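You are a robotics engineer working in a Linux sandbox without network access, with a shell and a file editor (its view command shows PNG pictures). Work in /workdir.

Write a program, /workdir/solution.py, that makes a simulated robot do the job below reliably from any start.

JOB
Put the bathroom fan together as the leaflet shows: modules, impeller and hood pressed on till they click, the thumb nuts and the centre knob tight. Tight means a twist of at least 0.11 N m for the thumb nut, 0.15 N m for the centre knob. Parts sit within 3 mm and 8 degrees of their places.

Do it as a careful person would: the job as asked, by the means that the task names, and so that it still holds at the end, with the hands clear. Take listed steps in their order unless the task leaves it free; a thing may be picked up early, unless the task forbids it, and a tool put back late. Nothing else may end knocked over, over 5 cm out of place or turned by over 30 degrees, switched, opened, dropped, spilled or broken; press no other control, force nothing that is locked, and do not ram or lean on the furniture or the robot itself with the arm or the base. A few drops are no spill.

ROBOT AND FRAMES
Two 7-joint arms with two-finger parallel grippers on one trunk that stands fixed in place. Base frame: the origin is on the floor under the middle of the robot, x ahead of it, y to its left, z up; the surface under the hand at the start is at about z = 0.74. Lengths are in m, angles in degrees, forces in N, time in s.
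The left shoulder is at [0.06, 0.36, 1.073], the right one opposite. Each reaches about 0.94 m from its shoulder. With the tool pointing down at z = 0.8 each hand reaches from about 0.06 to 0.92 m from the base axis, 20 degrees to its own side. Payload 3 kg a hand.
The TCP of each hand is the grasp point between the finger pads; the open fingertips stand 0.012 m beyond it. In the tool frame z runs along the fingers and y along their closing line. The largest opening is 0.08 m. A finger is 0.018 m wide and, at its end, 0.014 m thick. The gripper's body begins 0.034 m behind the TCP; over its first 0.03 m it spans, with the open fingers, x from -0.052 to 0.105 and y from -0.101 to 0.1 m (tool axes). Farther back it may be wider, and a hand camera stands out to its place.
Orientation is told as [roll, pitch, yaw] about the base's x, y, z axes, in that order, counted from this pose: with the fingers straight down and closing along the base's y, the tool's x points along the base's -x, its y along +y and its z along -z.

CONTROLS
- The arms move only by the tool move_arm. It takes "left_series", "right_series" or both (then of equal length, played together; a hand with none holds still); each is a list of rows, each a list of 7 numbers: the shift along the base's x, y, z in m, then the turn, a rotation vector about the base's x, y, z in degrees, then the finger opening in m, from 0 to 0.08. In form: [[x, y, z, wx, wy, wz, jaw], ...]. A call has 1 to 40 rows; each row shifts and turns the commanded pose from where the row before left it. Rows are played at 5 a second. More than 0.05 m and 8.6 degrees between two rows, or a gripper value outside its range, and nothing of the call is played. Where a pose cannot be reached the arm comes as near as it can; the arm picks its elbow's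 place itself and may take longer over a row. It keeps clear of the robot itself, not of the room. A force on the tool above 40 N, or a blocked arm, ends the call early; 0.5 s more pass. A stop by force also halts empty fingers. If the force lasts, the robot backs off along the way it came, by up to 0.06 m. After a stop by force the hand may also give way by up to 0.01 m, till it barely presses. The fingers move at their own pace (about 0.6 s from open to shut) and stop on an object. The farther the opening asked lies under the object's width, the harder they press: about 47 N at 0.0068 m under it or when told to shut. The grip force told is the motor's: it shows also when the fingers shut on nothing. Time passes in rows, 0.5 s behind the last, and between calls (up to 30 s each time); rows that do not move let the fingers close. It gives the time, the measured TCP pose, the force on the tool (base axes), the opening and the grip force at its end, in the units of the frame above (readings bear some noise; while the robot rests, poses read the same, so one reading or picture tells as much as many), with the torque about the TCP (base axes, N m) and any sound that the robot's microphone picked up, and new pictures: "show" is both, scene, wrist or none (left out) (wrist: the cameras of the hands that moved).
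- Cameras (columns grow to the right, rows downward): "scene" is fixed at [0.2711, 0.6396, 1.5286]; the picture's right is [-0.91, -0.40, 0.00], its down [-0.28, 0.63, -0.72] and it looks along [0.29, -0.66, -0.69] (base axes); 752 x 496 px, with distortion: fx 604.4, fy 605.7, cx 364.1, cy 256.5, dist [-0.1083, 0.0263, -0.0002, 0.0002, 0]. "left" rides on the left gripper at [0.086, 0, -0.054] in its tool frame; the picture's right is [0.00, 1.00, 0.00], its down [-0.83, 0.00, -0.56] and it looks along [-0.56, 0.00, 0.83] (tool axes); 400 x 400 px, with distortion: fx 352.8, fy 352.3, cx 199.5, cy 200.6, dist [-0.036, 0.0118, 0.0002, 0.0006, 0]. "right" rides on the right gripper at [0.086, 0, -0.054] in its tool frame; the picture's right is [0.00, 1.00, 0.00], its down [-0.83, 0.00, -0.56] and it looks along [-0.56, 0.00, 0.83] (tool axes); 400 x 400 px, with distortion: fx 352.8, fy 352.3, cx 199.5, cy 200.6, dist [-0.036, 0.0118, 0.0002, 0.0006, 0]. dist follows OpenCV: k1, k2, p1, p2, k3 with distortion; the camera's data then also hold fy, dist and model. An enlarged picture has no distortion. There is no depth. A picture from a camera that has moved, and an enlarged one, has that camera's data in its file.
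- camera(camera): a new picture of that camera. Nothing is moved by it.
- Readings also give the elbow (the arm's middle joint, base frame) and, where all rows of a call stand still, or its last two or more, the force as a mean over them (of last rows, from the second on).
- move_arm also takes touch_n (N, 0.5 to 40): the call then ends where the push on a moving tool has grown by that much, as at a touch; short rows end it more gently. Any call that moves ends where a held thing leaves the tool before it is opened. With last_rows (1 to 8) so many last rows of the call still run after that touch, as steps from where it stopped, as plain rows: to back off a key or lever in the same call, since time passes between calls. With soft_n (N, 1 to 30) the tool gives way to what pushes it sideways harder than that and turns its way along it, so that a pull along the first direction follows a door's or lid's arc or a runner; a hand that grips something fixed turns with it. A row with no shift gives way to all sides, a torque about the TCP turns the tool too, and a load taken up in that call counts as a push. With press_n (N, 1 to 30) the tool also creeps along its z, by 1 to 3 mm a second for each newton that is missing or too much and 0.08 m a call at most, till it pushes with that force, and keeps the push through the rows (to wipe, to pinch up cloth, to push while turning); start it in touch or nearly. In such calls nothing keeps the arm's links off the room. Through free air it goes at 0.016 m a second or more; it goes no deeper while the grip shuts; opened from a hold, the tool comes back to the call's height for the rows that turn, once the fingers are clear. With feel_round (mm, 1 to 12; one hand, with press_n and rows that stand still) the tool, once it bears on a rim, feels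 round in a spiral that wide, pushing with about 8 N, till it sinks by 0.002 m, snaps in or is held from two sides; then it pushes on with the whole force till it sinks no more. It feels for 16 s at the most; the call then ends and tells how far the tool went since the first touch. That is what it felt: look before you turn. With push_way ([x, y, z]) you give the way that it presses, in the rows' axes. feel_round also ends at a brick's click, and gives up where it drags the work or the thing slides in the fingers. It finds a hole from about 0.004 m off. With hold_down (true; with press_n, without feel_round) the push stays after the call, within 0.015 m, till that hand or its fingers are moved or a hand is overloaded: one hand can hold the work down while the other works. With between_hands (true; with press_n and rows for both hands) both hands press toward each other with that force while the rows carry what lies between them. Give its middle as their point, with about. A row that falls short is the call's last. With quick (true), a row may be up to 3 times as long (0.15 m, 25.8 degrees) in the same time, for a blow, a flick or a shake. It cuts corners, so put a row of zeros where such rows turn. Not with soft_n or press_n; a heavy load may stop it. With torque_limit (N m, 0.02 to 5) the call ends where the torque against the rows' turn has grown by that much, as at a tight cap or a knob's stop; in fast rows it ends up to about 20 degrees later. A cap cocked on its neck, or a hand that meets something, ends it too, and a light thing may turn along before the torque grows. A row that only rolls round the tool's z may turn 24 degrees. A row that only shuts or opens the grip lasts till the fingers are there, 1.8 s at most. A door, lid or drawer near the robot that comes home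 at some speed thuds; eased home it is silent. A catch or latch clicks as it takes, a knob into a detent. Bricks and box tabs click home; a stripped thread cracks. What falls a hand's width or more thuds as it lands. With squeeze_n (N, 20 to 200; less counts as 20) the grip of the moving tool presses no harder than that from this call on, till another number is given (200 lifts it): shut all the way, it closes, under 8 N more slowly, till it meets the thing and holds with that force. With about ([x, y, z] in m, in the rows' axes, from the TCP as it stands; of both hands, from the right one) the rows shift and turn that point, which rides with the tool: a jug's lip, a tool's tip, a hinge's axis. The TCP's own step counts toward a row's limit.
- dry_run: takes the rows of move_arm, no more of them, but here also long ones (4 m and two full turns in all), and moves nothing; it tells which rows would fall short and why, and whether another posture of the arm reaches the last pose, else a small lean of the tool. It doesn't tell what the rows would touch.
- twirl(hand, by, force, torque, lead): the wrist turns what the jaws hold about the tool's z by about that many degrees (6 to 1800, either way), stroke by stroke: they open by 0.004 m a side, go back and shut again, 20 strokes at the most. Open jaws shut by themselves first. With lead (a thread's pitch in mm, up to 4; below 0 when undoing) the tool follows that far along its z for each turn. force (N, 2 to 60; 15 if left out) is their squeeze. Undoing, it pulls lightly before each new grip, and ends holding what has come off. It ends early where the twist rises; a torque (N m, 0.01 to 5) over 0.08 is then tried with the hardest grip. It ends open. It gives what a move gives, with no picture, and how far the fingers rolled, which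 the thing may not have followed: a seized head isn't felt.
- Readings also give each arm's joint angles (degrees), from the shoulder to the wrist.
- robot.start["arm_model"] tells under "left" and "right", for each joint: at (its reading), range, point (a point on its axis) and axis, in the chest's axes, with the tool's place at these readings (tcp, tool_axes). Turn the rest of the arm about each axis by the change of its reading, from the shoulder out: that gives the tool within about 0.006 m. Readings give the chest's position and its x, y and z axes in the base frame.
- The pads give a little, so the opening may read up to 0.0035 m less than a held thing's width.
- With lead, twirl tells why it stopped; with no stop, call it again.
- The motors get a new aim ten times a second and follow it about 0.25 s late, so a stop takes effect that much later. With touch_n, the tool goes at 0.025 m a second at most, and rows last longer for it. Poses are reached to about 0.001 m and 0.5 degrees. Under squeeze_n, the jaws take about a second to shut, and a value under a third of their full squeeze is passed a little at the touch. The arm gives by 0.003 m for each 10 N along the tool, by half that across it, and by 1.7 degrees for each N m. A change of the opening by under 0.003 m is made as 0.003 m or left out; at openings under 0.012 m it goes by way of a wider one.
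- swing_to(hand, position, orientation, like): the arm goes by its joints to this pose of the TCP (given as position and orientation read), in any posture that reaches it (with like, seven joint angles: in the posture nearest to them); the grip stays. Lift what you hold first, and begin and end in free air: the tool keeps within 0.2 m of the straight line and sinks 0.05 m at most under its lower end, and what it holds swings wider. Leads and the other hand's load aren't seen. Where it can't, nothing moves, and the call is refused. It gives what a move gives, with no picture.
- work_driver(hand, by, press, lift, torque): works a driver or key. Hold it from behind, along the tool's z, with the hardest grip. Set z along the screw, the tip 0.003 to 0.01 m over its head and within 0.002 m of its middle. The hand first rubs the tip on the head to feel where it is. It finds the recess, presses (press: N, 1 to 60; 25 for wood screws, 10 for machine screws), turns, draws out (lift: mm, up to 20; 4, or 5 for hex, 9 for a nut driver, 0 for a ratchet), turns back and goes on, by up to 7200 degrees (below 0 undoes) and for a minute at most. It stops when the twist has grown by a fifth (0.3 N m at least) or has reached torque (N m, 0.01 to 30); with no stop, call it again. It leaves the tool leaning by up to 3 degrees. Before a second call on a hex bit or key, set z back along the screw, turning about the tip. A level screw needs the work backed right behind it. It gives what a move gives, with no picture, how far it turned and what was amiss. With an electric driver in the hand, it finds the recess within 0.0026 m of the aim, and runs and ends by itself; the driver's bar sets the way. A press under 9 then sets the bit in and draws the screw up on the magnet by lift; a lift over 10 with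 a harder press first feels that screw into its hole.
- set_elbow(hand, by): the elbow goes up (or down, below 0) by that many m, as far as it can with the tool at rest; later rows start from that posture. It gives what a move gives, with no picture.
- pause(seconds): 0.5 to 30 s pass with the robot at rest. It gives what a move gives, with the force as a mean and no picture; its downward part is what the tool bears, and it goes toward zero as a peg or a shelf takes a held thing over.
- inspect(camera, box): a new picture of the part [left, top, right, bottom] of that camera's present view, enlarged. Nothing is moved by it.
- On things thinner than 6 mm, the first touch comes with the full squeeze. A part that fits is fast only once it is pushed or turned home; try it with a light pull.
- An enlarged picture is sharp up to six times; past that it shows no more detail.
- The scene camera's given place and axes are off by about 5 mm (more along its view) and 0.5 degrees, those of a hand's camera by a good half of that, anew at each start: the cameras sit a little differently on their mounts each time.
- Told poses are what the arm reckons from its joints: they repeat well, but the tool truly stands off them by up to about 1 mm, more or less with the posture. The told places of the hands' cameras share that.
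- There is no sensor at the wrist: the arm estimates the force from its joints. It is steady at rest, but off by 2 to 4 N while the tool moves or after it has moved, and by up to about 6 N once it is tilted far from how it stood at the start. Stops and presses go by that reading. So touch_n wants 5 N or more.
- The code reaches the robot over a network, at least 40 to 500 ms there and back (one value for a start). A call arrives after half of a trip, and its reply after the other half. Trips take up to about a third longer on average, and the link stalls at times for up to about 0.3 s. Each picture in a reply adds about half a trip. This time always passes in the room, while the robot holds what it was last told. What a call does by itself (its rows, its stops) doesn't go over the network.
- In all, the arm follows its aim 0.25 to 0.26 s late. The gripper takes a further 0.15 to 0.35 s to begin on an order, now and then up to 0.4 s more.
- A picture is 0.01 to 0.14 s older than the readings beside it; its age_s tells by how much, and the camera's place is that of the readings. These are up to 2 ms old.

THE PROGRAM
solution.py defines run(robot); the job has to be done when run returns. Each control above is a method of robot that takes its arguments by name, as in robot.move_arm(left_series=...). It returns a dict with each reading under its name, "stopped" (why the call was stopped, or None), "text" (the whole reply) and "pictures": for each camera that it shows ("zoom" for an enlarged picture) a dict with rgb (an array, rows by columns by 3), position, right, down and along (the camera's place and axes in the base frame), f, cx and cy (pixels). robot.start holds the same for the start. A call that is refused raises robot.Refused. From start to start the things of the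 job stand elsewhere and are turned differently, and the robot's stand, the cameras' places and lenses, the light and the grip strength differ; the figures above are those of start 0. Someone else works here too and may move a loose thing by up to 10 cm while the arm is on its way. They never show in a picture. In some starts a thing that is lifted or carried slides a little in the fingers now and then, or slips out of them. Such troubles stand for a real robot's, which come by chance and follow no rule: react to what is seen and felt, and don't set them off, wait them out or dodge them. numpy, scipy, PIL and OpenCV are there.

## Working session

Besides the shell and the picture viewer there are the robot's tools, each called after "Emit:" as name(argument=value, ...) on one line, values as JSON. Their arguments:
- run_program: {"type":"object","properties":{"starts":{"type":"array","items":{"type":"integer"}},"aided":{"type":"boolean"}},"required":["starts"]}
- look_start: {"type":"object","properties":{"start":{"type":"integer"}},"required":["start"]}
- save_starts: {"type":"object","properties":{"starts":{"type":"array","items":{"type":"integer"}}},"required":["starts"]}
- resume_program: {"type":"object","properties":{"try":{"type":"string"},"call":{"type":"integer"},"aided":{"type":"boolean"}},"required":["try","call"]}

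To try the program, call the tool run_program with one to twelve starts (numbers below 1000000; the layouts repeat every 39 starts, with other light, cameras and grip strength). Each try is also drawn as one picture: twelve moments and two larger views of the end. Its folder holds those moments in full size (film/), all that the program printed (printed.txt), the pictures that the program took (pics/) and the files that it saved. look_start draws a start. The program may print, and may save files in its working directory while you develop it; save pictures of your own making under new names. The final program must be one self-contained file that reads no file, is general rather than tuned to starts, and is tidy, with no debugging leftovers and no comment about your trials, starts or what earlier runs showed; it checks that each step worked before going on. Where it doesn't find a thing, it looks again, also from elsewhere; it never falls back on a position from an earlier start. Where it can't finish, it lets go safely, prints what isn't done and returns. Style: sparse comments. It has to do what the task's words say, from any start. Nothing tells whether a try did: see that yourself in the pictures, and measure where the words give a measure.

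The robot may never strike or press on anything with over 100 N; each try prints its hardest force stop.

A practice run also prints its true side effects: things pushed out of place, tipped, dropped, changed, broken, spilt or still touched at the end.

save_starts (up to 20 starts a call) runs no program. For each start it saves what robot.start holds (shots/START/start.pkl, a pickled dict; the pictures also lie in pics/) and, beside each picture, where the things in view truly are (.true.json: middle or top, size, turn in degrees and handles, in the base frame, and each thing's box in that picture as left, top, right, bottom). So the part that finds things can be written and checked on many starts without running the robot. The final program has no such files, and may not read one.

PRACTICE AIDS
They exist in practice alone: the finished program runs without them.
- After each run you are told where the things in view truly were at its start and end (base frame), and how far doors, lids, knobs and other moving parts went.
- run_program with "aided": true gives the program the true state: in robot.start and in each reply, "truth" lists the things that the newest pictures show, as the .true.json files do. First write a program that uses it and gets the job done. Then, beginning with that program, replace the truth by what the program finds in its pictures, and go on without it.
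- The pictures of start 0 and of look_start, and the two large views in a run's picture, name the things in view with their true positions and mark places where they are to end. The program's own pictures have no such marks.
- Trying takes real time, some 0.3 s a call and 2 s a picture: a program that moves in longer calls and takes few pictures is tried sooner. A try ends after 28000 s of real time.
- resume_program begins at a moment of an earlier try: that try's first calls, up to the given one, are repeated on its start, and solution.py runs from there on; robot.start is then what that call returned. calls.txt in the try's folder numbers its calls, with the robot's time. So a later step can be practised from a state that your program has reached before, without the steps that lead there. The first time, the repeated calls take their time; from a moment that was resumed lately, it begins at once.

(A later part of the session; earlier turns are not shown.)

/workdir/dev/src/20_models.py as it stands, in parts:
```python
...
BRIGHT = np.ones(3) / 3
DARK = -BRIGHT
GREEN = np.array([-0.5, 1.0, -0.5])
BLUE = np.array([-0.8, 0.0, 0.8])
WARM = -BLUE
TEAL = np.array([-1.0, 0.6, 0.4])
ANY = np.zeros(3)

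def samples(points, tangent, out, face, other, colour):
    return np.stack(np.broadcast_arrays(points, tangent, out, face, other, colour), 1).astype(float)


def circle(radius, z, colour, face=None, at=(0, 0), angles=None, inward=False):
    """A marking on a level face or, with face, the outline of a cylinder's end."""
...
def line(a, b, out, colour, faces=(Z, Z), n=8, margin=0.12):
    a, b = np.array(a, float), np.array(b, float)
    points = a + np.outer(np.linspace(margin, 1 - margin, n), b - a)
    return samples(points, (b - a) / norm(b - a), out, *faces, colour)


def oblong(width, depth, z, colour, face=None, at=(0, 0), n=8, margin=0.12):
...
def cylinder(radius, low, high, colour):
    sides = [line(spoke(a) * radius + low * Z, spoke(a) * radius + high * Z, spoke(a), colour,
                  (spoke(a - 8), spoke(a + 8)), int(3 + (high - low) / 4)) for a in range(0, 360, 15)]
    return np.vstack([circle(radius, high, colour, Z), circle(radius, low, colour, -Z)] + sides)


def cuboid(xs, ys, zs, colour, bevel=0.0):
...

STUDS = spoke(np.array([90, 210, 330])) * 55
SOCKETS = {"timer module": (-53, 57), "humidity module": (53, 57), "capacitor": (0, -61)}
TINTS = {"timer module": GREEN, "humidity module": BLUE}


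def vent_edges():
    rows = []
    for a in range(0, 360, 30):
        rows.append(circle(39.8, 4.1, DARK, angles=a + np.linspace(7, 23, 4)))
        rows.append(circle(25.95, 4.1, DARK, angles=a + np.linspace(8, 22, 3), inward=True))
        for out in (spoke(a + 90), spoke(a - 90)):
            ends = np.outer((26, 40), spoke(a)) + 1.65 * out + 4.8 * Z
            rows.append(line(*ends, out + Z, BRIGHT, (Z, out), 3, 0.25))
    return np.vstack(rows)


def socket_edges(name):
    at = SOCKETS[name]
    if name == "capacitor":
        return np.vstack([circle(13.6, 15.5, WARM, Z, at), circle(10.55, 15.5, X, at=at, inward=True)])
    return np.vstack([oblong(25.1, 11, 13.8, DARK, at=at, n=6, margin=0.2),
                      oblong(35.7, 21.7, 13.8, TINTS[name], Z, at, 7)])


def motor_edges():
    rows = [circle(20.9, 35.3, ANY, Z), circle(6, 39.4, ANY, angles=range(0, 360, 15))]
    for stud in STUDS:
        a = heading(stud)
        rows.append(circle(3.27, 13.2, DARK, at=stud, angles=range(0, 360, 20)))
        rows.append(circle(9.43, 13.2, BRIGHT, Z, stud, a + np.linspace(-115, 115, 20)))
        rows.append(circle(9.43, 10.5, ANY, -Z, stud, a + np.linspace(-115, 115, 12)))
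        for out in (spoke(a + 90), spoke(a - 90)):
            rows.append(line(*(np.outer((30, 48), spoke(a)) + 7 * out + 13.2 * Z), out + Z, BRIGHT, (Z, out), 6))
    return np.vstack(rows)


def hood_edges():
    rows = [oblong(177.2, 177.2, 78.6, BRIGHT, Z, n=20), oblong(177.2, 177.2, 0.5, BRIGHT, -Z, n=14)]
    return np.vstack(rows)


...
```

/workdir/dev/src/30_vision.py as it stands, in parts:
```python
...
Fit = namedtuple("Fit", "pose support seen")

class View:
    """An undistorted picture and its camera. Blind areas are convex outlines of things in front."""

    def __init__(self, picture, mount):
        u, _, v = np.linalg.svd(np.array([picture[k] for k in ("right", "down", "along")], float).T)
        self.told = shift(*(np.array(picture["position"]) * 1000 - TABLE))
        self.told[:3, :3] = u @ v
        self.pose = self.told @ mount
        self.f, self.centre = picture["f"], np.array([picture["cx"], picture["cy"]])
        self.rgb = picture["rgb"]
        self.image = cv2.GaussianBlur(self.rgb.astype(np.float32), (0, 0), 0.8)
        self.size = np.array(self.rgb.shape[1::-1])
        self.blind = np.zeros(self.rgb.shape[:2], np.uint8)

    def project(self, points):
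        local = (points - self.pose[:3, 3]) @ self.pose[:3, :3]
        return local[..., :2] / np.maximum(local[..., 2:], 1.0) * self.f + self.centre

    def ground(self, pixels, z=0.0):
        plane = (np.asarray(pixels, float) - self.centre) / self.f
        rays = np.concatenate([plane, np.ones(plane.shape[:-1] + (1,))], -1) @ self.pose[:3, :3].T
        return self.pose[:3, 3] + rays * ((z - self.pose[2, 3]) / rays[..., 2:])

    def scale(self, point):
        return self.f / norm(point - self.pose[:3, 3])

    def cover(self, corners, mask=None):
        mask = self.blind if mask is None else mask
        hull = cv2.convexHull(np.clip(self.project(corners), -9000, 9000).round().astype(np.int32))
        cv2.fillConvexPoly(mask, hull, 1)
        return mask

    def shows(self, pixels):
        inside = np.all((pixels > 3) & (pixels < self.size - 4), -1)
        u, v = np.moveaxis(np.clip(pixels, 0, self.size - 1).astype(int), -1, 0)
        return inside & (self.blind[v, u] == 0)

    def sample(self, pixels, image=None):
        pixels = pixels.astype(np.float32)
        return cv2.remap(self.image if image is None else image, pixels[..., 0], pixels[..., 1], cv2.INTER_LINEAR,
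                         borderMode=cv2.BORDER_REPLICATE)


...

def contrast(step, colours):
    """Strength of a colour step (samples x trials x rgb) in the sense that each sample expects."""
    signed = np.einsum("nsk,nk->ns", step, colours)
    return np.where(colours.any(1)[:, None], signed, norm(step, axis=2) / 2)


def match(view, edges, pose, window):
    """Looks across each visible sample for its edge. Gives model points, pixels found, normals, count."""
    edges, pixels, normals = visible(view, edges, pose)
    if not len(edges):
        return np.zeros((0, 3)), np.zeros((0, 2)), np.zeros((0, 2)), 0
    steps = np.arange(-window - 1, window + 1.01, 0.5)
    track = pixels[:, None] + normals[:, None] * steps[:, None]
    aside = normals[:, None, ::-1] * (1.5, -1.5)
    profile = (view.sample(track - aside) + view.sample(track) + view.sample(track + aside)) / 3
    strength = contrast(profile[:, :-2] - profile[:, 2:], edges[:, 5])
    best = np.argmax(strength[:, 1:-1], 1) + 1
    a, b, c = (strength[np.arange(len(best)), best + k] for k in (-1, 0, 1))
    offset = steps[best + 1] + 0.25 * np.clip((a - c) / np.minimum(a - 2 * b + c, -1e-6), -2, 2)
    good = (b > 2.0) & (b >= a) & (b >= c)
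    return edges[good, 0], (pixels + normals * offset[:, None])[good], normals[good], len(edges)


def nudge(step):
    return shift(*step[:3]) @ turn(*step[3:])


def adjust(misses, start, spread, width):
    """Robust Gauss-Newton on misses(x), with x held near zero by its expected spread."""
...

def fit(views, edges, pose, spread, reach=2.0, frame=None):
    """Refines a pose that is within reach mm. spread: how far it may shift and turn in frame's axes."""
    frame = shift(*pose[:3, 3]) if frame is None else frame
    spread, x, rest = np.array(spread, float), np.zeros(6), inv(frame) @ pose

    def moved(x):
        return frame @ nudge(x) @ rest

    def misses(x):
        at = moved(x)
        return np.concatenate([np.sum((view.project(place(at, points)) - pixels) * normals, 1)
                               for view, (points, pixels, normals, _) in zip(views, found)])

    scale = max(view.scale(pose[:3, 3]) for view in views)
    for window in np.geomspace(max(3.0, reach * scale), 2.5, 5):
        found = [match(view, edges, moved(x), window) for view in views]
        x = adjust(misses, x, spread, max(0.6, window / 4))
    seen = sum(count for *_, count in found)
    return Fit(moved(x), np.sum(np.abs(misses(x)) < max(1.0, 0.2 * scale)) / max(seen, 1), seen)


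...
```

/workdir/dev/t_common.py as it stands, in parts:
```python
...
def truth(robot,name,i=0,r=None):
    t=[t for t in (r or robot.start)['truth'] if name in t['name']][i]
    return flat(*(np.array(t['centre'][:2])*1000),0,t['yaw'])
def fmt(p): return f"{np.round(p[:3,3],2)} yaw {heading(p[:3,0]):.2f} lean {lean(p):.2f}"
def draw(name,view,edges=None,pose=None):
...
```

```bash
cd /workdir; mkdir -p dev/old; cp dev/src/*.py dev/old/; cat > dev/src/10_geom.py <<'EOF'
"""Puts the bathroom fan together.

Lengths are in mm and angles in degrees, in the base frame with z counted from the table top.
Poses are 4 x 4 matrices.
"""
import itertools
from collections import namedtuple
from dataclasses import dataclass

import cv2
import numpy as np
from numpy.linalg import inv, norm
from scipy.spatial import ConvexHull
from scipy.spatial.transform import Rotation

TABLE = np.array([0.0, 0.0, 740.0])
X, Y, Z = np.eye(3)


class Trouble(Exception):
    """A step did not work."""


# ---------------------------------------------------------------- geometry

def shift(x=0.0, y=0.0, z=0.0):
    pose = np.eye(4)
    pose[:3, 3] = x, y, z
    return pose


def turn(x=0.0, y=0.0, z=0.0):
    pose = np.eye(4)
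    pose[:3, :3] = cv2.Rodrigues(np.radians([x, y, z]).astype(float))[0]
    return pose


def flat(x, y, z=0.0, yaw=0.0):
    return shift(x, y, z) @ turn(z=yaw)


DOWN = turn(y=180)


def tool(x, y, z, yaw=0.0, tilt=0.0):
    """A hand pose. A positive tilt lowers the camera's side."""
    return flat(x, y, z, yaw) @ turn(y=-tilt) @ DOWN


def place(pose, points):
    return np.asarray(points, float) @ pose[:3, :3].T + pose[:3, 3]


def spun(pose, angle, centre):
    """A pose turned about the vertical through a point."""
    return flat(*centre[:2], 0, angle) @ shift(*-np.asarray(centre[:2])) @ pose


def level(pose, z):
    return shift(z=z - pose[2, 3]) @ pose


def rotvec(pose):
    return Rotation.from_matrix(pose[:3, :3]).as_rotvec(degrees=True)


def wrap(angle, period=360.0):
    return (angle + period / 2) % period - period / 2


def heading(vector):
    return np.degrees(np.arctan2(vector[..., 1], vector[..., 0]))


def lean(pose):
    return np.degrees(np.arccos(np.clip(pose[..., 2, 2], -1, 1)))


def apart(a, b):
    return norm((a - b)[..., :2, 3], axis=-1)


def spoke(angles):
    a = np.radians(angles)
    return np.stack([np.cos(a), np.sin(a), 0 * a], -1)


def block(xs, ys, zs):
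    return np.array(list(itertools.product(xs, ys, zs)), float)


def drum(radius, low, high, at=(0, 0), n=16):
    rim = spoke(np.arange(n) * 360 / n) * radius + (*at[:2], 0)
    return np.vstack([rim + low * Z, rim + high * Z])


class Shape:
    """A body made of convex solids, each given by its corners."""

    def __init__(self, *solids):
        self.solids = solids
        self.faces = [np.unique(ConvexHull(solid).equations.round(4), axis=0) for solid in solids]
        self.corners = np.vstack(solids)
        self.middle = (self.corners.min(0) + self.corners.max(0)) / 2
        self.radius = norm(self.corners - self.middle, axis=1).max()

    def hides(self, pose, points, eye):
        """Which points the body keeps from the eye. Its own skin hides nothing."""
        points, eye = place(inv(pose), points), place(inv(pose), eye)
        hidden = np.zeros(len(points), bool)
        for faces in self.faces:
            a, b = (p @ faces[:, :3].T + faces[:, 3] + 0.9 for p in (points, eye))
            crossing = a / np.where(a == b, 1, a - b)
            enter = np.where(a > 0, np.where(b > 0, 1, crossing), 0).max(1)
            hidden |= enter < np.where((a <= 0) & (b > 0), crossing, 1).min(1)
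        return hidden
EOF
python3 - <<'EOF'
s=open('/workdir/dev/old/20_models.py').read()
s=s[:s.index('STUDS = ')].replace("TEAL = np.array([-1.0, 0.6, 0.4])\n","")
s+='''STUDS = spoke(np.array([90, 210, 330])) * 55
SOCKETS = {"timer module": (-53, 57), "humidity module": (53, 57), "capacitor": (0, -61)}
TINTS = {"timer module": GREEN, "humidity module": BLUE}


def plate_edges():
    rows = [oblong(163.9, 163.9, 19.9, DARK, n=14), oblong(181.6, 181.6, 0.2, BRIGHT, -Z, n=10),
            circle(13.6, 15.5, WARM, Z, SOCKETS["capacitor"]),
            circle(10.55, 15.5, X, at=SOCKETS["capacitor"], inward=True)]
    for name, tint in TINTS.items():
        rows.append(oblong(25.1, 11, 13.8, DARK, at=SOCKETS[name], n=6, margin=0.2))
        rows.append(oblong(35.7, 21.7, 13.8, tint, Z, SOCKETS[name], 7))
    for a in range(0, 360, 30):
        rows.append(circle(39.8, 4.1, DARK, angles=a + np.linspace(7, 23, 4)))
        rows.append(circle(25.95, 4.1, DARK, angles=a + np.linspace(8, 22, 3), inward=True))
        for out in (spoke(a + 90), spoke(a - 90)):
            ends = np.outer((26, 40), spoke(a)) + 1.65 * out + 4.8 * Z
            rows.append(line(*ends, out + Z, BRIGHT, (Z, out), 3, 0.25))
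    return np.vstack(rows)


def plate_shape():
    walls = [place(turn(z=a), block((82, 84.5), (-84.5, 84.5), (4, 20))) for a in range(0, 360, 90)]
    studs = [drum(radius, 4, top, stud, 8) for stud in STUDS for radius, top in ((7.5, 10), (2.7, 37))]
    sockets = [block((-18, 18), (-11, 11), (4, 14)) + (*SOCKETS[name], 0) for name in TINTS]
    return Shape(block((-91, 91), (-91, 91), (0, 4)), drum(13.6, 4, 15.5, SOCKETS["capacitor"]),
                 *walls, *studs, *sockets)


def motor_edges():
    rows = [circle(20.9, 35.3, ANY, Z), circle(6, 39.4, ANY, angles=range(0, 360, 15))]
    for stud in STUDS:
        a = heading(stud)
        rows.append(circle(3.27, 13.2, DARK, at=stud, angles=range(0, 360, 20)))
        rows.append(circle(9.43, 13.2, BRIGHT, Z, stud, a + np.linspace(-115, 115, 20)))
        rows.append(circle(9.43, 10.5, ANY, -Z, stud, a + np.linspace(-115, 115, 12)))
        for out in (spoke(a + 90), spoke(a - 90)):
            rows.append(line(*(np.outer((30, 48), spoke(a)) + 7 * out + 13.2 * Z), out + Z, BRIGHT, (Z, out), 6))
    return np.vstack(rows)


def motor_shape():
    arms = [np.vstack([drum(9.4, 10.5, 13.2, stud, 8), drum(5, 10.5, 13.2, n=4)]) for stud in STUDS]
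    return Shape(drum(21, 0, 35.3), drum(3, 35, 57.5, n=8), *arms)


def hood_edges():
    out = spoke(np.add.outer(np.arange(0, 360, 45), (12, 22.5, 33)).ravel())
    rows = [oblong(177.7, 177.7, 77.7, BRIGHT, Z, n=24),
            samples(out * 49.6 + 77.8 * Z, np.cross(Z, out), Z - out, Z, -out, BRIGHT)]
    for radius, side in itertools.product((22.2, 29.17, 36.14, 43.1), (out, -out)):
        rows.append(samples(out * radius + side * 1.35 + 78.1 * Z, np.cross(Z, out), Z + side, Z, side, BRIGHT))
    for a, side in itertools.product(range(0, 360, 45), (90, -90)):
        ends = np.outer((25.7, 46.6), spoke(a)) + 1.68 * spoke(a + side) + 78.1 * Z
        rows.append(line(*ends, spoke(a + side) + Z, BRIGHT, (Z, spoke(a + side)), 4, 0))
    return np.vstack(rows)


def module_edges(name):
    return np.vstack([cuboid((-18, 18), (-11, 11), (9, 35), TINTS[name], 0.45),
                      cuboid((-12, 12), (-5, 5), (0, 9), DARK, 0.15),
                      circle(5.5, 36.2, X, angles=range(0, 360, 20))])


def leaflet_edges():
    foot, top = np.array([-45.0, 0, 0]), np.array([148.0, 0, 265])
    face = (np.cross(top - foot, Y) / norm(top - foot),) * 2
    sides = [line(foot + 210 * out, top + 210 * out, out, BRIGHT, face, 30, 0.02) for out in (Y, -Y)]
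    return np.vstack([line(foot - 210 * Y, foot + 210 * Y, foot - top, BRIGHT, face, 30, 0.02), *sides])


# Tones are logarithms of brightness, red over blue and green over both, relative to the table,
# followed by how much each may vary.
TABLE_TONE = (0, 0, 0, 0.35, 0.05, 0.05)
WHITE = (0.55, 0.07, 0, 0.2, 0.06, 0.05)
SLOTTED = (0.05, 0.07, 0, 0.5, 0.07, 0.05)
STEEL = (0.22, 0.09, 0, 0.25, 0.04, 0.05)
BLACK = (-1.1, 0.05, 0, 0.45, 0.15, 0.1)


@dataclass(eq=False)
class Kind:
    name: str
    shape: Shape
    edges: np.ndarray
    patches: tuple           # the height at which they are seen, then rings: inner and outer radius, tone
    period: int = 0          # the turn after which it is the same again; 0 if round
    count: int = 1
    grip: float = 0.0        # height of the TCP on it
    widths: tuple = ()       # across the places where it is held, along its x and y
    squeeze: float = 40.0
    rests: tuple = (np.eye(4),)


def module(name, tone):
    shape = Shape(block((-18, 18), (-11, 11), (9, 35)), block((-12, 12), (-5, 5), (0, 9)))
    rests = np.eye(4), shift(z=11) @ turn(x=90) @ shift(z=-22), shift(z=18) @ turn(y=90) @ shift(z=-22)
    return Kind(name, shape, module_edges(name), (18, (0, 11, tone), (32, 38, TABLE_TONE)), 180,
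                grip=33, widths=(36, 22), squeeze=200, rests=rests)


PLATE = Kind("back plate", plate_shape(), plate_edges(),
             (4, (0, 21, WHITE), (29, 37, (-0.2, 0.07, 0, 0.35, 0.07, 0.05)), (44, 70, WHITE)), 360)
HOOD = Kind("hood", Shape(block((-89, 89), (-89, 89), (0, 78)), drum(15, 78, 97), drum(3, 97, 122, n=8)),
            hood_edges(), (78, (22, 47, (0.15, 0.07, 0, 0.25, 0.07, 0.05)), (55, 84, WHITE)), 90,
            grip=95, widths=(30,), squeeze=200)
LEAFLET = Kind("leaflet", Shape(np.vstack([block((-45, 148), (-210, 210), [0]), block([148], (-210, 210), [265])])),
               leaflet_edges(), (60, (0, 60, (0.45, 0.14, 0.02, 0.3, 0.1, 0.06))), 360)
DISC = Kind("front disc", Shape(drum(72, 0, 3, n=24), drum(20, 3, 16)),
            np.vstack([circle(71.6, 3, BRIGHT, Z), circle(71.6, 0, WARM, -Z), circle(3.58, 16, DARK)]),
            (3, (24, 66, (0.53, 0.19, 0.03, 0.2, 0.06, 0.05)), (77, 84, TABLE_TONE)), grip=18, widths=(40,))
MAT = Kind("filter mat", Shape(drum(60, 0, 4.2, n=24), drum(24, 4, 15)),
           np.vstack([circle(60, 4.2, DARK, Z), circle(55.9, 4.2, BRIGHT), circle(24, 15, DARK, Z),
                      circle(24, 4.2, DARK, -Z)]),
           (8, (0, 21, BLACK), (30, 50, (0.3, -0.18, 0, 0.2, 0.07, 0.05))), grip=18, widths=(48,))
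IMPELLER = Kind("impeller", Shape(drum(17, 0, 25.3), drum(48, 0, 14.5)),
                np.vstack([circle(3.37, 24.9, DARK), circle(17, 24.9, ANY, Z)]),
                (16, (0, 38, (-0.12, -0.68, 0.38, 0.35, 0.2, 0.12))), grip=28.5, widths=(34,), squeeze=200)
MOTOR = Kind("motor", motor_shape(), motor_edges(), (35, (0, 19, STEEL), (36, 46, TABLE_TONE)), 120,
             grip=28, widths=(42,))
TIMER = module("timer module", (-0.08, -0.08, 0.52, 0.35, 0.12, 0.15))
HUMIDITY = module("humidity module", (-0.03, -0.8, 0.02, 0.35, 0.22, 0.1))
CAPACITOR = Kind("capacitor", Shape(drum(10, 0, 34)),
                 np.vstack([cylinder(9.9, 1.3, 32.7, WARM), circle(7, 34.2, DARK)]),
                 (22, (0, 9, (-0.15, 1.0, 0, 0.4, 0.4, 0.08)), (28, 34, TABLE_TONE)), grip=34, widths=(20,))
NUT = Kind("thumb nut", Shape(drum(10, 0, 12)),
           np.vstack([cylinder(10.05, 0.6, 11.3, WARM), circle(2.65, 11.6, DARK, Z)]),
           (9, (0, 8, (-0.06, 0.8, 0.22, 0.4, 0.3, 0.08)), (16, 21, TABLE_TONE)), count=3, grip=14, widths=(20,))
BUSH = Kind("rubber bush", Shape(drum(8, 0, 10)), cylinder(7.95, 0.9, 9.1, DARK),
            (6, (0, 6, BLACK), (14, 19, TABLE_TONE)), count=3, grip=13.5, widths=(16,), squeeze=20)
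KNOB = Kind("centre knob", Shape(drum(13, 0, 14.6)),
            np.vstack([circle(12.5, 14.6, BRIGHT), circle(12.7, 0.3, ANY, -Z, angles=range(0, 360, 15))]),
            (15, (0, 10, STEEL), (19, 24, TABLE_TONE)), grip=16, widths=(26,))
LANDMARKS = (PLATE, HOOD, LEAFLET)
KINDS = (*LANDMARKS, DISC, MAT, IMPELLER, TIMER, HUMIDITY, CAPACITOR, NUT, BUSH, MOTOR, KNOB)
'''
open('/workdir/dev/src/20_models.py','w').write(s)

s=open('/workdir/dev/old/30_vision.py').read()
a=s.index('class View:'); b=s.index('def contrast(')
s=s[:a]+'''class View:
    """An undistorted picture, its camera, and the shapes and poses of what may stand in the way."""

    def __init__(self, picture, mount, blockers):
        u, _, v = np.linalg.svd(np.array([picture[k] for k in ("right", "down", "along")], float).T)
        self.told = shift(*(np.array(picture["position"]) * 1000 - TABLE))
        self.told[:3, :3] = u @ v
        self.pose = self.told @ mount
        self.f, self.centre = picture["f"], np.array([picture["cx"], picture["cy"]])
        self.image = cv2.GaussianBlur(picture["rgb"].astype(np.float32), (0, 0), 0.8)
        self.size = np.array(self.image.shape[1::-1])
        self.blockers = blockers

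    def project(self, points):
        local = (points - self.pose[:3, 3]) @ self.pose[:3, :3]
        return local[..., :2] / np.maximum(local[..., 2:], 1.0) * self.f + self.centre

    def scale(self, point):
        return self.f / norm(point - self.pose[:3, 3])

    def shows(self, pixels):
        return np.all((pixels > 3) & (pixels < self.size - 4), -1)

    def uncovered(self):
        mask = np.ones(self.image.shape[:2], np.float32)
        for shape, pose in self.blockers:
            for solid in shape.solids:
                pixels = np.clip(self.project(place(pose, solid)), -9000, 9000)
                cv2.fillConvexPoly(mask, cv2.convexHull(pixels.round().astype(np.int32)), 0)
        return cv2.erode(mask, np.ones((3, 3)))


def sample(image, pixels):
    pixels = pixels.astype(np.float32)
    return cv2.remap(image, pixels[..., 0], pixels[..., 1], cv2.INTER_LINEAR, borderMode=cv2.BORDER_REPLICATE)


def candidates(view, kind, most):
    """Places where the picture has a kind's colours, the likeliest first."""
    free = view.uncovered()
    tones = np.log(view.image + 12) @ np.array([BRIGHT, (1, 0, -1), GREEN], np.float32).T
    half = len(free) // 2
    far = tones[half:][free[half:] > 0]
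    if not len(far):
        return []
    low, high = np.percentile(far[:, 0], (10, 45))
    tones -= np.median(far[(far[:, 0] >= low) & (far[:, 0] <= high)], 0)
    z, *rings = kind.patches
    grid = np.stack(np.meshgrid(np.arange(260, 1160, 2), np.arange(-800, 800, 2), [z]), -1)[:, :, 0]
    pixels = view.project(grid)
    shown, score = sample(free, pixels) * view.shows(pixels), 1.0
    for inner, outer, tone in rings:
        like = np.exp(-0.5 * np.sum(((tones - tone[:3]) / tone[3:]) ** 2, 2)).astype(np.float32)
        steps = np.arange(-(outer // 2), outer // 2 + 1) * 2
        distance = np.hypot(*np.meshgrid(steps, steps))
        ring = ((distance >= inner) & (distance <= outer)).astype(np.float32)
        seen, alike = (cv2.filter2D(part, -1, ring / ring.sum()) for part in (shown, shown * sample(like, pixels)))
        score = score * np.maximum(alike, 0) / np.maximum(seen, 0.4 if tone is TABLE_TONE else 0.85)
    score, found = score ** (1 / len(rings)), []
    while len(found) < most and score.max() > 0.3:
        found.append(grid.reshape(-1, 3)[score.argmax()] * (1, 1, 0))
        score[norm((grid - found[-1])[..., :2], axis=2) < kind.shape.radius + 4] = 0
    return found


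def visible(view, kind, pose):
    """The model's samples that the camera sees, with their pixels and outward normals there."""
    eye, points = view.pose[:3, 3], place(pose, kind.edges[:, 0])
    tangent, out, face, other = np.moveaxis(kind.edges[:, 1:5] @ pose[:3, :3].T, 1, 0)
    sight = (points - eye) / norm(points - eye, axis=1, keepdims=True)
    a, b = np.sum(sight * face, 1), np.sum(sight * other, 1)
    pixels = view.project(points)
    keep = np.where(np.all(face == other, 1), a < -0.1, a * b < 0) & view.shows(pixels)
    for shape, at in [(kind.shape, pose), *view.blockers]:
        near = keep & (norm(np.cross(sight, place(at, shape.middle) - eye), axis=1) < shape.radius)
        if near.any():
            keep[near] = ~shape.hides(at, points[near], eye)
    along = view.project(points + 0.1 * tangent) - pixels
    normals = along[:, ::-1] * (1, -1) / (norm(along, axis=1, keepdims=True) + 1e-9)
    normals *= np.sign(np.sum(normals * (view.project(points + 0.1 * out) - pixels), 1))[:, None]
    return kind.edges[keep], pixels[keep], normals[keep]


'''+s[b:]
s=s.replace("def match(view, edges, pose, window):","def match(view, kind, pose, window):").replace("edges, pixels, normals = visible(view, edges, pose)","edges, pixels, normals = visible(view, kind, pose)")
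s=s.replace("profile = (view.sample(track - aside) + view.sample(track) + view.sample(track + aside)) / 3","profile = sum(sample(view.image, track + k * aside) for k in (-1, 0, 1)) / 3")
a=s.index('def fit(')
s=s[:a]+'''def fit(view, kind, pose, spread, reach=2.0, frame=None):
    """Refines a pose that is within reach mm. spread: how far it may shift and turn in frame's axes."""
    middle = place(pose, kind.shape.middle)
    frame = shift(*middle) if frame is None else frame
    spread, x, rest, scale = np.array(spread, float), np.zeros(6), inv(frame) @ pose, view.scale(middle)

    def moved(x):
        return frame @ nudge(x) @ rest

    def misses(x):
        return np.sum((view.project(place(moved(x), points)) - pixels) * normals, 1)

    for window in np.geomspace(max(3.0, reach * scale), max(2.5, 0.4 * scale), 5):
        points, pixels, normals, seen = match(view, kind, moved(x), window)
        x = adjust(misses, x, spread, max(0.6, window / 4))
    return Fit(moved(x), np.sum(np.abs(misses(x)) < max(1.0, 0.25 * scale)) / max(seen, 1), seen)


def snap(view, kind, poses, reach):
    """The best of some poses, each tried at level shifts of up to reach mm."""
    scale = view.scale(poses[0][:3, 3])
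    blur = max(1.0, reach * scale / 12)
    image = cv2.GaussianBlur(view.image, (0, 0), blur * 0.7)
    grid = np.arange(-reach, reach + 0.01, blur / scale)
    offsets = np.stack(np.meshgrid(grid, grid, [0.0]), -1).reshape(-1, 3)
    best = (-np.inf, poses[0])
    for pose in poses:
        shown, _, normals = visible(view, kind, pose)
        if len(shown) < 8:
            continue
        shown, normals = shown[::1 + len(shown) // 120], normals[::1 + len(shown) // 120, None]
        pixels = view.project(place(pose, shown[:, 0])[:, None] + offsets)
        step = sample(image, pixels - normals * blur) - sample(image, pixels + normals * blur)
        score = (np.tanh(contrast(step, shown[:, 5]) / 20) * view.shows(pixels)).sum(0) / (len(shown) + 8)
        if score.max() > best[0]:
            best = (score.max(), shift(*offsets[score.argmax()]) @ pose)
    return best[1]


def settle(view, kind, poses, reach):
    """Finds a thing that rests at its known height, within reach mm of one of some poses."""
    pose = snap(view, kind, poses, reach)
    if reach > 25:
        pose = snap(view, kind, [spun(pose, a, pose[:3, 3]) for a in range(-6, 7, 2)], reach / 6)
    return fit(view, kind, pose, (5, 5, 0.05, 0, 0, 3 if kind.period or lean(pose) > 45 else 0), 2 + reach / 40)


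def calibrate(views, kind, pose, mount):
    """The camera's true seat on its mount, from several views of one thing that stands on the table."""
    spread = np.array([3, 3, 3, 0.3, 0.3, 0.3] + [9, 9, 0, 0, 0, 9] + [0.25, 0.25, 0.25] * len(views), float)
    x = np.concatenate([mount[:3, 3], rotvec(mount), np.zeros(len(spread) - 6)])
    own = [fit(view, kind, snap(view, kind, [pose], 12), (5, 5, 5, 0.5, 0.5, 2), 3.0).pose for view in views]
    found = [match(view, kind, at, 2.5) for view, at in zip(views, own)]

    def misses(x):
        rows = []
        for view, (points, pixels, normals, _), error in zip(views, found, x[12:].reshape(-1, 3)):
            view.pose = shift(*error) @ view.told @ nudge(x[:6])
            rows.append(np.sum((view.project(place(pose @ nudge(x[6:12]), points)) - pixels) * normals, 1))
        return np.concatenate(rows)

    for width in (8.0, 2.0, 0.6):
        x = adjust(misses, x, spread, width)
    return nudge(x[:6]), pose @ nudge(x[6:12]), np.median(np.abs(misses(x)))
'''
open('/workdir/dev/src/30_vision.py','w').write(s)
EOF
cat > dev/off.py <<'EOF'
import sys,glob,json,pickle,os,time
import numpy as np, cv2
np.set_printoptions(suppress=True,precision=2,linewidth=200)
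for f in sorted(glob.glob('/workdir/dev/src/*.py')): exec(compile(open(f).read(),f,'exec'))
BYNAME={k.name:k for k in KINDS}
def loadpic(png):
    p=json.load(open(png[:-4]+'.json')); p['rgb']=cv2.imread(png)[...,::-1].copy(); return p
def fmt(p): return f"{np.round(p[:3,3],2)} yaw {heading(p[:3,0]):.2f} lean {lean(p):.2f}"
def overlay(view,kind=None,pose=None,k=1):
    im=cv2.resize(view.image.clip(0,255).astype(np.uint8),None,fx=k,fy=k,interpolation=cv2.INTER_CUBIC)
    if kind is not None:
        for u in visible(view,kind,pose)[1]: cv2.circle(im,tuple(((u+.5)*k*16-8).astype(int)),14,(255,0,0),-1,cv2.LINE_AA,4)
    return im[...,::-1]
def sheet(ims,cols,name='/workdir/tmp/m.png'):
    ims=list(ims); ims+=[ims[0]*0]*(-len(ims)%cols); cv2.imwrite(name,np.vstack([np.hstack(ims[i:i+cols]) for i in range(0,len(ims),cols)]))
def fingers0(gap): return Shape(*[(c+Y*gap/2)*(1,s,1) for s in(1,-1) for c in (block((-11,11),(-1.5,16.5),(-7,14)),block((-12.5,12.5),(5,28),(-35,-5)))])
def mkview(d,pose=None,gap=80):
    v=View.__new__(View); v.__dict__.update(d); v.rgb=cv2.imdecode(d['rgb'],1); v.image=cv2.GaussianBlur(v.rgb.astype(np.float32),(0,0),0.8); v.blockers=[(fingers0(gap),pose)] if pose is not None else []; return v
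def survey(s):
    out=pickle.load(open(glob.glob(f'/workdir/runs/*_start{s}/survey.pkl')[-1],'rb'))
    for r in out: r['wide']=mkview(r['wide'],r['pose']); r['zooms']=[(t,mkview(z,r['pose'])) for t,z in r['zooms']]
    return out
TRUTH=pickle.load(open('/workdir/truth.pkl','rb'))
def tname(t): return t['name'].replace('fan ','')
def tpose(t):
    c=np.array(t['centre'])*1000; P=flat(c[0],c[1],0,t['yaw'])
    if 'motor' in t['name']: P=P@shift(y=-14)
    if 'module' in t['name']: P=P@shift(z=11)@turn(x=90)@shift(z=-18)
    return P
EOF
mv dev/src/40_arm.py dev/old/40_arm_b.py
cat > tmp/a.py <<'EOF'
exec(open('/workdir/dev/off.py').read())
stat={}; ims=[]
for s in [0,1,2,3,4,6,7,8,9,10,11,12]:
    for r in survey(s):
        v=r['wide']; base=list(v.blockers)
        for kind in KINDS:
            if kind is LEAFLET:
                c=candidates(v,kind,1)
                if c:
                    f=settle(v,kind,[flat(*c[0][:2],0,a) for a in range(-30,31,6)],200); print(s,r['side'],c[0],fmt(f.pose),round(f.support,2),f.seen); 
                    if r['pose'][1,3]<0 and r['pose'][1,3]>-200: ims.append(overlay(v,kind,f.pose))
                    if f.support>.5: v.blockers.append((kind.shape,f.pose))
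                continue
            cs=candidates(v,kind,kind.count+2)
            T=[t for t in TRUTH[s] if tname(t)==kind.name]
            st=stat.setdefault(kind.name,dict(hit=0,miss=0,false=0,rank=0,err=[]))
            cen=[place(tpose(t),kind.shape.middle) for t in T]
            for t,c in zip(T,cen):
                u=v.project(place(tpose(t),kind.shape.corners)); full=v.shows(u).all() and not base[0][0].hides(base[0][1],place(tpose(t),kind.shape.corners),v.pose[:3,3]).any()
                d=[norm((q-c)[:2]) for q in cs]
                if d and min(d)<16: st['hit']+=1; st['err'].append(min(d)); st['rank']+=int(np.argmin(d)>=kind.count)
                elif full: st['miss']+=1; print('miss',s,r['side'],kind.name,c,cs)
            st['false']+=sum(min(norm((q-c)[:2]) for c in cen)>=16 for q in cs) if cen else 0
            v.blockers+=[(kind.shape,tpose(t)) for t in T]
for k,s in stat.items(): print(k,s['hit'],s['miss'],s['false'],s['rank'],np.round(np.percentile(s['err'],(50,100)),1))
sheet(ims,4)
EOF
time python3 tmp/a.py
```

```text
0 left [360 382   0] [249.07 402.56   0.  ] yaw -30.40 lean 0.00 1.0 30
miss 0 left impeller [732.   260.    12.65] [array([716, 262,   0])]
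0 left [358 206   0] [484.86  69.84   0.  ] yaw 31.95 lean 0.00 0.1 68
0 right [ 476 -362    0] [ 629.95 -263.95    0.  ] yaw -1.09 lean 0.00 0.47 34
0 right [ 472 -324    0] [ 550.63 -472.5    -0.  ] yaw 13.87 lean 0.00 0.3 40
miss 0 right motor [658.75  50.    28.75] [array([642,  46,   0]), array([ 372, -142,    0]), array([ 370, -246,    0])]
1 left [358 378   0] [344.28 387.36   0.  ] yaw 11.12 lean 0.00 0.24 21
1 left [368 -50   0] [ 557.57 -129.02   -0.  ] yaw 11.29 lean 0.00 0.13 46
miss 1 left motor [808.75 122.96  28.75] [array([790, 122,   0]), array([418,  94,   0]), array([414, -94,   0])]
1 right [ 514 -248    0] [ 583.38 -123.72    0.  ] yaw -28.21 lean 0.00 0.19 43
1 right [ 360 -270    0] [ 481.63 -354.66   -0.  ] yaw -0.11 lean 0.00 0.43 49
2 left [396 220   0] [534.7  334.77  -0.  ] yaw 0.44 lean 0.00 0.55 60
miss 2 left impeller [757.   295.    12.65] []
miss 2 left timer module [669.16 401.53  11.  ] []
miss 2 left humidity module [602.52 346.13  11.  ] []
miss 2 left thumb nut [619. 196.   6.] []
miss 2 left rubber bush [566. 199.   5.] [array([744, 626,   0]), array([568, 626,   0]), array([534, 628,   0]), array([510, 626,   0]), array([496, 626,   0])]
miss 2 left rubber bush [634. 243.   5.] [array([744, 626,   0]), array([568, 626,   0]), array([534, 628,   0]), array([510, 626,   0]), array([496, 626,   0])]
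2 left [390 -56   0] [ 536.77 -190.92   -0.  ] yaw 0.62 lean 0.00 0.36 42
2 right [ 360 -548    0] [ 537.48 -490.88    0.  ] yaw -0.15 lean 0.00 0.61 54
miss 2 right front disc [ 605. -319.    8.] []
miss 2 right filter mat [ 773.  -566.     7.5] []
miss 2 right centre knob [ 554.  -485.     7.3] [array([ 556, -146,    0]), array([ 578, -136,    0]), array([ 512, -180,    0])]
2 right [ 380 -324    0] [ 537.56 -403.2    -0.  ] yaw -0.14 lean 0.00 0.39 46
3 left [360 380   0] [486.57 228.63  -0.  ] yaw -0.32 lean 0.00 0.49 51
3 left [372 -36   0] [ 545.7  -102.25   -0.  ] yaw 19.09 lean 0.00 0.14 49
3 right [ 552 -198    0] [723.66 -57.93   0.  ] yaw 25.17 lean 0.00 0.12 8
3 right [ 556 -170    0] [730.21 -73.57  -0.  ] yaw 20.21 lean 0.00 0.17 30
4 left [360 380   0] [535.71 181.44   0.  ] yaw 0.06 lean 0.00 0.46 48
4 left [392 -68   0] [594.27 -74.44  -0.  ] yaw 17.42 lean 0.00 0.1 52
4 right [ 570 -218    0] [504.69 -82.59  -0.  ] yaw 30.03 lean 0.00 0.22 27
4 right [ 574 -178    0] [ 768.1  -168.25   -0.  ] yaw 13.15 lean 0.00 0.26 35
6 left [362 376   0] [431.03 263.54   0.  ] yaw -36.89 lean 0.00 0.13 54
6 left [872 138   0] [916.59  95.89  -0.  ] yaw 3.65 lean 0.00 1.0 38
6 right [ 526 -204    0] [ 724.8  -119.27    0.  ] yaw -5.34 lean 0.00 0.33 21
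6 right [ 520 -174    0] [ 688.25 -121.39    0.  ] yaw 21.86 lean 0.00 0.22 32
7 left [410 216   0] [587.25 372.62   0.  ] yaw 0.34 lean 0.00 0.52 60
miss 7 left impeller [899.   336.    12.65] []
miss 7 left humidity module [842.63 442.34  11.  ] []
miss 7 left capacitor [646. 147.  17.] []
miss 7 left thumb nut [642. 222.   6.] []
miss 7 left rubber bush [596. 222.   5.] [array([530, 646,   0]), array([614, 654,   0]), array([558, 652,   0]), array([558, 630,   0]), array([574, 652,   0])]
miss 7 left rubber bush [695. 254.   5.] [array([530, 646,   0]), array([614, 654,   0]), array([558, 652,   0]), array([558, 630,   0]), array([574, 652,   0])]
7 left [390 -70   0] [588.49 -84.39   0.  ] yaw 0.40 lean 0.00 0.52 48
miss 7 left thumb nut [614. -14.   6.] [array([642, 218,   0]), array([656, 226,   0])]
miss 7 left thumb nut [ 655. -117.    6.] [array([642, 218,   0]), array([656, 226,   0])]
miss 7 left rubber bush [657.  66.   5.] [array([692, 250,   0]), array([594, 216,   0]), array([526, 412,   0]), array([968, 396,   0]), array([604, 226,   0])]
miss 7 left motor [826.06 179.76  28.75] [array([834, 164,   0]), array([794, 232,   0]), array([610, 154,   0])]
7 right [ 358 -588    0] [ 568.24 -411.39    0.  ] yaw -29.77 lean 0.00 0.14 70
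7 right [ 372 -322    0] [ 600.14 -410.07   -0.  ] yaw 4.87 lean 0.00 0.14 43
8 left [360 416   0] [238.61 426.17   0.  ] yaw -33.77 lean 0.00 0.94 31
8 left [364 182   0] [344.74 -28.    -0.  ] yaw -23.53 lean 0.00 0.16 43
8 right [ 524 -330    0] [ 745.74 -248.81   -0.  ] yaw -16.50 lean 0.00 0.26 27
8 right [ 360 -288    0] [ 533.57 -433.16   -0.  ] yaw 8.58 lean 0.00 0.19 43
9 left [372 362   0] [370.7  209.18   0.  ] yaw -9.75 lean 0.00 0.16 49
miss 9 left motor [678.76 278.92  28.75] [array([664, 270,   0]), array([932, 240,   0]), array([422, 642,   0])]
9 left [372 -58   0] [524.64 -77.65  -0.  ] yaw 11.05 lean 0.00 0.26 50
9 right [ 360 -430    0] [ 394.97 -469.87    0.  ] yaw 40.43 lean 0.00 0.6 47
miss 9 right centre knob [ 625.  -401.     7.3] [array([ 912, -662,    0]), array([ 954, -178,    0]), array([ 932, -664,    0])]
9 right [ 504 -132    0] [ 672.6  -160.85   -0.  ] yaw 26.54 lean 0.00 0.24 41
10 left [396 218   0] [535.03 347.85   0.  ] yaw -0.09 lean 0.00 0.59 56
miss 10 left impeller [831.   288.    12.65] []
miss 10 left timer module [644.5  229.98  11.  ] []
miss 10 left humidity module [629.79 351.45  11.  ] []
miss 10 left thumb nut [587. 173.   6.] []
miss 10 left rubber bush [536. 237.   5.] [array([568, 626,   0]), array([318, 290,   0]), array([534, 628,   0]), array([508, 626,   0]), array([692, 626,   0])]
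miss 10 left rubber bush [597. 217.   5.] [array([568, 626,   0]), array([318, 290,   0]), array([534, 628,   0]), array([508, 626,   0]), array([692, 626,   0])]
10 left [366 -54   0] [526.98 -69.9    0.  ] yaw 25.71 lean 0.00 0.08 51
10 right [ 358 -562    0] [ 526.23 -558.96    0.  ] yaw 4.72 lean 0.00 0.14 56
10 right [ 382 -328    0] [ 565.16 -412.12   -0.  ] yaw 11.19 lean 0.00 0.27 45
11 left [400 222   0] [580.05 343.1    0.  ] yaw -0.06 lean 0.00 0.59 58
miss 11 left timer module [681.02 269.5   11.  ] []
miss 11 left thumb nut [681. 350.   6.] []
miss 11 left rubber bush [614. 128.   5.] [array([702, 608,   0]), array([526, 610,   0]), array([720, 608,   0]), array([316, 292,   0]), array([504, 608,   0])]
miss 11 left rubber bush [662. 201.   5.] [array([702, 608,   0]), array([526, 610,   0]), array([720, 608,   0]), array([316, 292,   0]), array([504, 608,   0])]
miss 11 left rubber bush [689. 123.   5.] [array([702, 608,   0]), array([526, 610,   0]), array([720, 608,   0]), array([316, 292,   0]), array([504, 608,   0])]
11 left [390 -66   0] [580.27 -27.73   0.  ] yaw -0.06 lean 0.00 0.54 52
miss 11 left impeller [853.   206.    12.65] []
miss 11 left humidity module [701.47  56.18  11.  ] []
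miss 11 left capacitor [686.  -6.  17.] []
miss 11 left rubber bush [614. 128.   5.] [array([656, 202,   0]), array([524, 378,   0]), array([524, 364,   0]), array([662, 286,   0]), array([524, 304,   0])]
miss 11 left rubber bush [689. 123.   5.] [array([656, 202,   0]), array([524, 378,   0]), array([524, 364,   0]), array([662, 286,   0]), array([524, 304,   0])]
miss 11 left motor [901.03  77.25  28.75] []
11 right [ 358 -576    0] [ 556.68 -605.08   -0.  ] yaw 24.26 lean 0.00 0.19 53
11 right [ 392 -332    0] [ 577.3  -509.86   -0.  ] yaw -21.54 lean 0.00 0.24 21
12 left [360 366   0] [369.6  255.19   0.  ] yaw -8.15 lean 0.00 0.06 51
12 left [362  -6   0] [ 566.   -106.25    0.  ] yaw -2.48 lean 0.00 0.4 47
12 right [ 360 -386    0] [ 425.98 -190.15   -0.  ] yaw 17.45 lean 0.00 0.17 48
12 right [886 -94   0] [ 899.13 -125.      0.  ] yaw 3.14 lean 0.00 0.85 46
back plate 27 0 97 1 [ 4.1 11.4]
hood 16 0 107 1 [ 5.4 14.2]
front disc 26 1 75 2 [4.2 8.9]
filter mat 13 1 0 0 [4.5 7.1]
impeller 13 5 2 0 [11. 14.]
timer module 22 3 2 0 [ 7.9 12.5]
humidity module 16 4 1 0 [ 7.5 12.5]
capacitor 21 2 21 0 [4.5 9.2]
thumb nut 63 6 0 0 [ 4.  11.3]
rubber bush 64 12 160 2 [ 4.3 11.4]
motor 13 5 126 0 [12.1 14.9]
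centre knob 16 2 128 0 [4.5 8.1]
real	1m14.415s
user	1m11.627s
sys	0m4.425s
```

```bash
cd /workdir; python3 - <<'EOF'
p='/workdir/dev/src/20_models.py'; s=open(p).read()
s=s.replace("(44, 70, WHITE)), 360)","(44, 70, WHITE),\n              (115, 140, TABLE_TONE)), 360)").replace("(55, 84, WHITE)), 90,\n            grip=95","(55, 84, WHITE), (130, 160, TABLE_TONE)),\n            90, grip=95")
s=s.replace("leaflet_edges(), (60, (0, 60, (0.45, 0.14, 0.02, 0.3, 0.1, 0.06))), 360)","leaflet_edges(), (), 360)")
open(p,'w').write(s)
EOF
cat > tmp/a.py <<'EOF'
exec(open('/workdir/dev/off.py').read())
stat={}; ims=[]; sup={}
def hyps(kind,c):
    rest=kind.rests[len(kind.rests)>1]
    per=360 if len(kind.rests)>1 else kind.period
    return [flat(*c[:2],0,a)@rest for a in range(0,per or 1,8)]
for s in [0,1,2,3,4,6,7,8,9,10,11,12]:
    P=tpose([t for t in TRUTH[s] if 'plate' in t['name']][0])
    for r in survey(s):
        v=r['wide']; base=list(v.blockers)
        for kind in KINDS:
            if kind is LEAFLET:
                if abs(r['pose'][1,3])<200:
                    f=settle(v,kind,[flat(P[0,3]+220,P[1,3],0,a) for a in range(-30,31,6)],180); print(s,r['side'][0],(f.pose-P)[:2,3].round(),round(heading(f.pose[:3,0])),round(f.support,2),f.seen,end='; ')
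                    if f.support>.6: v.blockers.append((kind.shape,f.pose))
                continue
            cs=candidates(v,kind,kind.count+2)
            T=[t for t in TRUTH[s] if tname(t)==kind.name]
            st=stat.setdefault(kind.name,dict(hit=0,miss=0,false=0,rank=0,err=[]))
            cen=[place(tpose(t),kind.shape.middle) for t in T]
            for t,c in zip(T,cen):
                u=v.project(place(tpose(t),kind.shape.corners)); full=v.shows(u).all() and not base[0][0].hides(base[0][1],place(tpose(t),kind.shape.corners),v.pose[:3,3]).any()
                d=[norm((q-c)[:2]) for q in cs]
                if d and min(d)<22:
                    st['hit']+=1; st['err'].append(min(d)); st['rank']+=int(np.argmin(d)>=kind.count)
                    for t2,z in r['zooms']:
                        if t2['centre']==t['centre'] or norm(np.array(t2['centre'])-t['centre'])<.002:
                            f=settle(z,kind,hyps(kind,cs[np.argmin(d)]),22); e=norm(place(f.pose,kind.shape.middle*(0,0,1))-place(tpose(t),kind.shape.middle*(0,0,1)))
                            dy=abs(wrap(heading(f.pose[:3,0])-t['yaw'],kind.period if len(kind.rests)==1 else 360)) if kind.period else 0
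                            sup.setdefault(kind.name,[]).append((f.support,f.seen,e,dy))
                            if e>12 or dy>3 or f.support<.45: ims.append(overlay(z,kind,f.pose))
                elif full: st['miss']+=1; print('\nmiss',s,r['side'],kind.name,c,cs)
            st['false']+=sum(min(norm((q-c)[:2]) for c in cen)>=22 for q in cs) if cen else 0
            v.blockers+=[(kind.shape,tpose(t)) for t in T]
print()
for k,s in stat.items(): q=np.array(sup[k]); print(k,s['hit'],s['miss'],s['false'],s['rank'],np.round(np.percentile(s['err'],(50,100)),1),'sup',np.percentile(q[:,0],(0,20,50)),'seen',np.percentile(q[:,1],(0,50)),'err',q[:,2:].max(0))
print(len(ims)); sheet([cv2.resize(i,(300,300)) for i in ims[:18]],6)
EOF
time python3 tmp/a.py
```

```text
0 l [228. -24.] -13 1.0 18; 0 r [229. -28.] -12 1.0 34; 1 l [349. -50.] -2 1.0 25; 1 r [360.  44.] -2 1.0 24; 2 l [315.  97.] 2 1.0 30; 2 r [313.  95.] 1 1.0 27; 3 l [306. -30.] -3 1.0 28; 3 r [ 101. -154.] -15 0.17 23; 4 l [297. -36.] 6 1.0 24; 4 r [285.  25.] 6 1.0 18; 6 l [274.  71.] 4 1.0 38; 6 r [  47. -154.] 10 0.21 24; 7 l [  67. -134.] 35 0.35 17; 7 r [  67. -122.] 35 0.2 25; 8 l [312. -82.] 11 0.94 17; 8 r [295. -86.] 9 1.0 38; 9 l [338. -22.] -12 1.0 29; 9 r [ 109. -159.] -12 0.13 23; 10 l [294. -61.] 16 1.0 18; 10 r [273. -19.] 15 0.77 30; 11 l [265. -99.] -23 0.38 8; 11 r [ 361. -136.] 1 1.0 19; 12 l [285. -76.] 4 1.0 21; 12 r [279.  18.] 3 0.91 33; 
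back plate 27 0 100 0 [ 4.  11.4] sup [0.56 0.9  0.96] seen [247. 335.] err [7.67 0.54]
hood 16 0 122 0 [12.  19.8] sup [0.51 0.83 0.98] seen [101.  169.5] err [8.23 1.41]
front disc 27 0 66 0 [4.1 8.9] sup [0.6  0.7  0.82] seen [77. 96.] err [7.54 0.  ]
filter mat 14 0 0 0 [4.3 7.1] sup [0.5  0.79 0.88] seen [ 66. 122.] err [8.49 0.  ]
impeller 19 0 0 0 [11.  20.8] sup [0.86 0.9  0.94] seen [56. 73.] err [6.95 0.  ]
timer module 26 0 3 0 [ 7.9 12.5] sup [0.38 0.5  0.55] seen [ 73. 112.] err [ 13.67 179.61]
humidity module 20 0 2 0 [ 7.7 14. ] sup [0.23 0.39 0.55] seen [101. 112.] err [ 14.06 178.75]
capacitor 23 0 16 0 [5.  9.2] sup [0.87 0.96 1.  ] seen [116. 116.] err [7.2 0. ]
thumb nut 69 0 0 0 [ 4.  11.3] sup [0.34 0.89 0.94] seen [69. 82.] err [9.05 0.  ]
rubber bush 76 0 154 3 [ 5.  11.4] sup [0.84 1.   1.  ] seen [34. 58.] err [8.03 0.  ]
motor 19 0 125 0 [13.9 19. ] sup [0.42 0.67 0.72] seen [119. 166.] err [8.04 0.79]
centre knob 18 0 125 0 [4.5 8.1] sup [0.69 0.8  0.87] seen [42.  59.5] err [6.32 0.  ]
11
real	1m40.857s
user	1m38.473s
sys	0m4.297s
```

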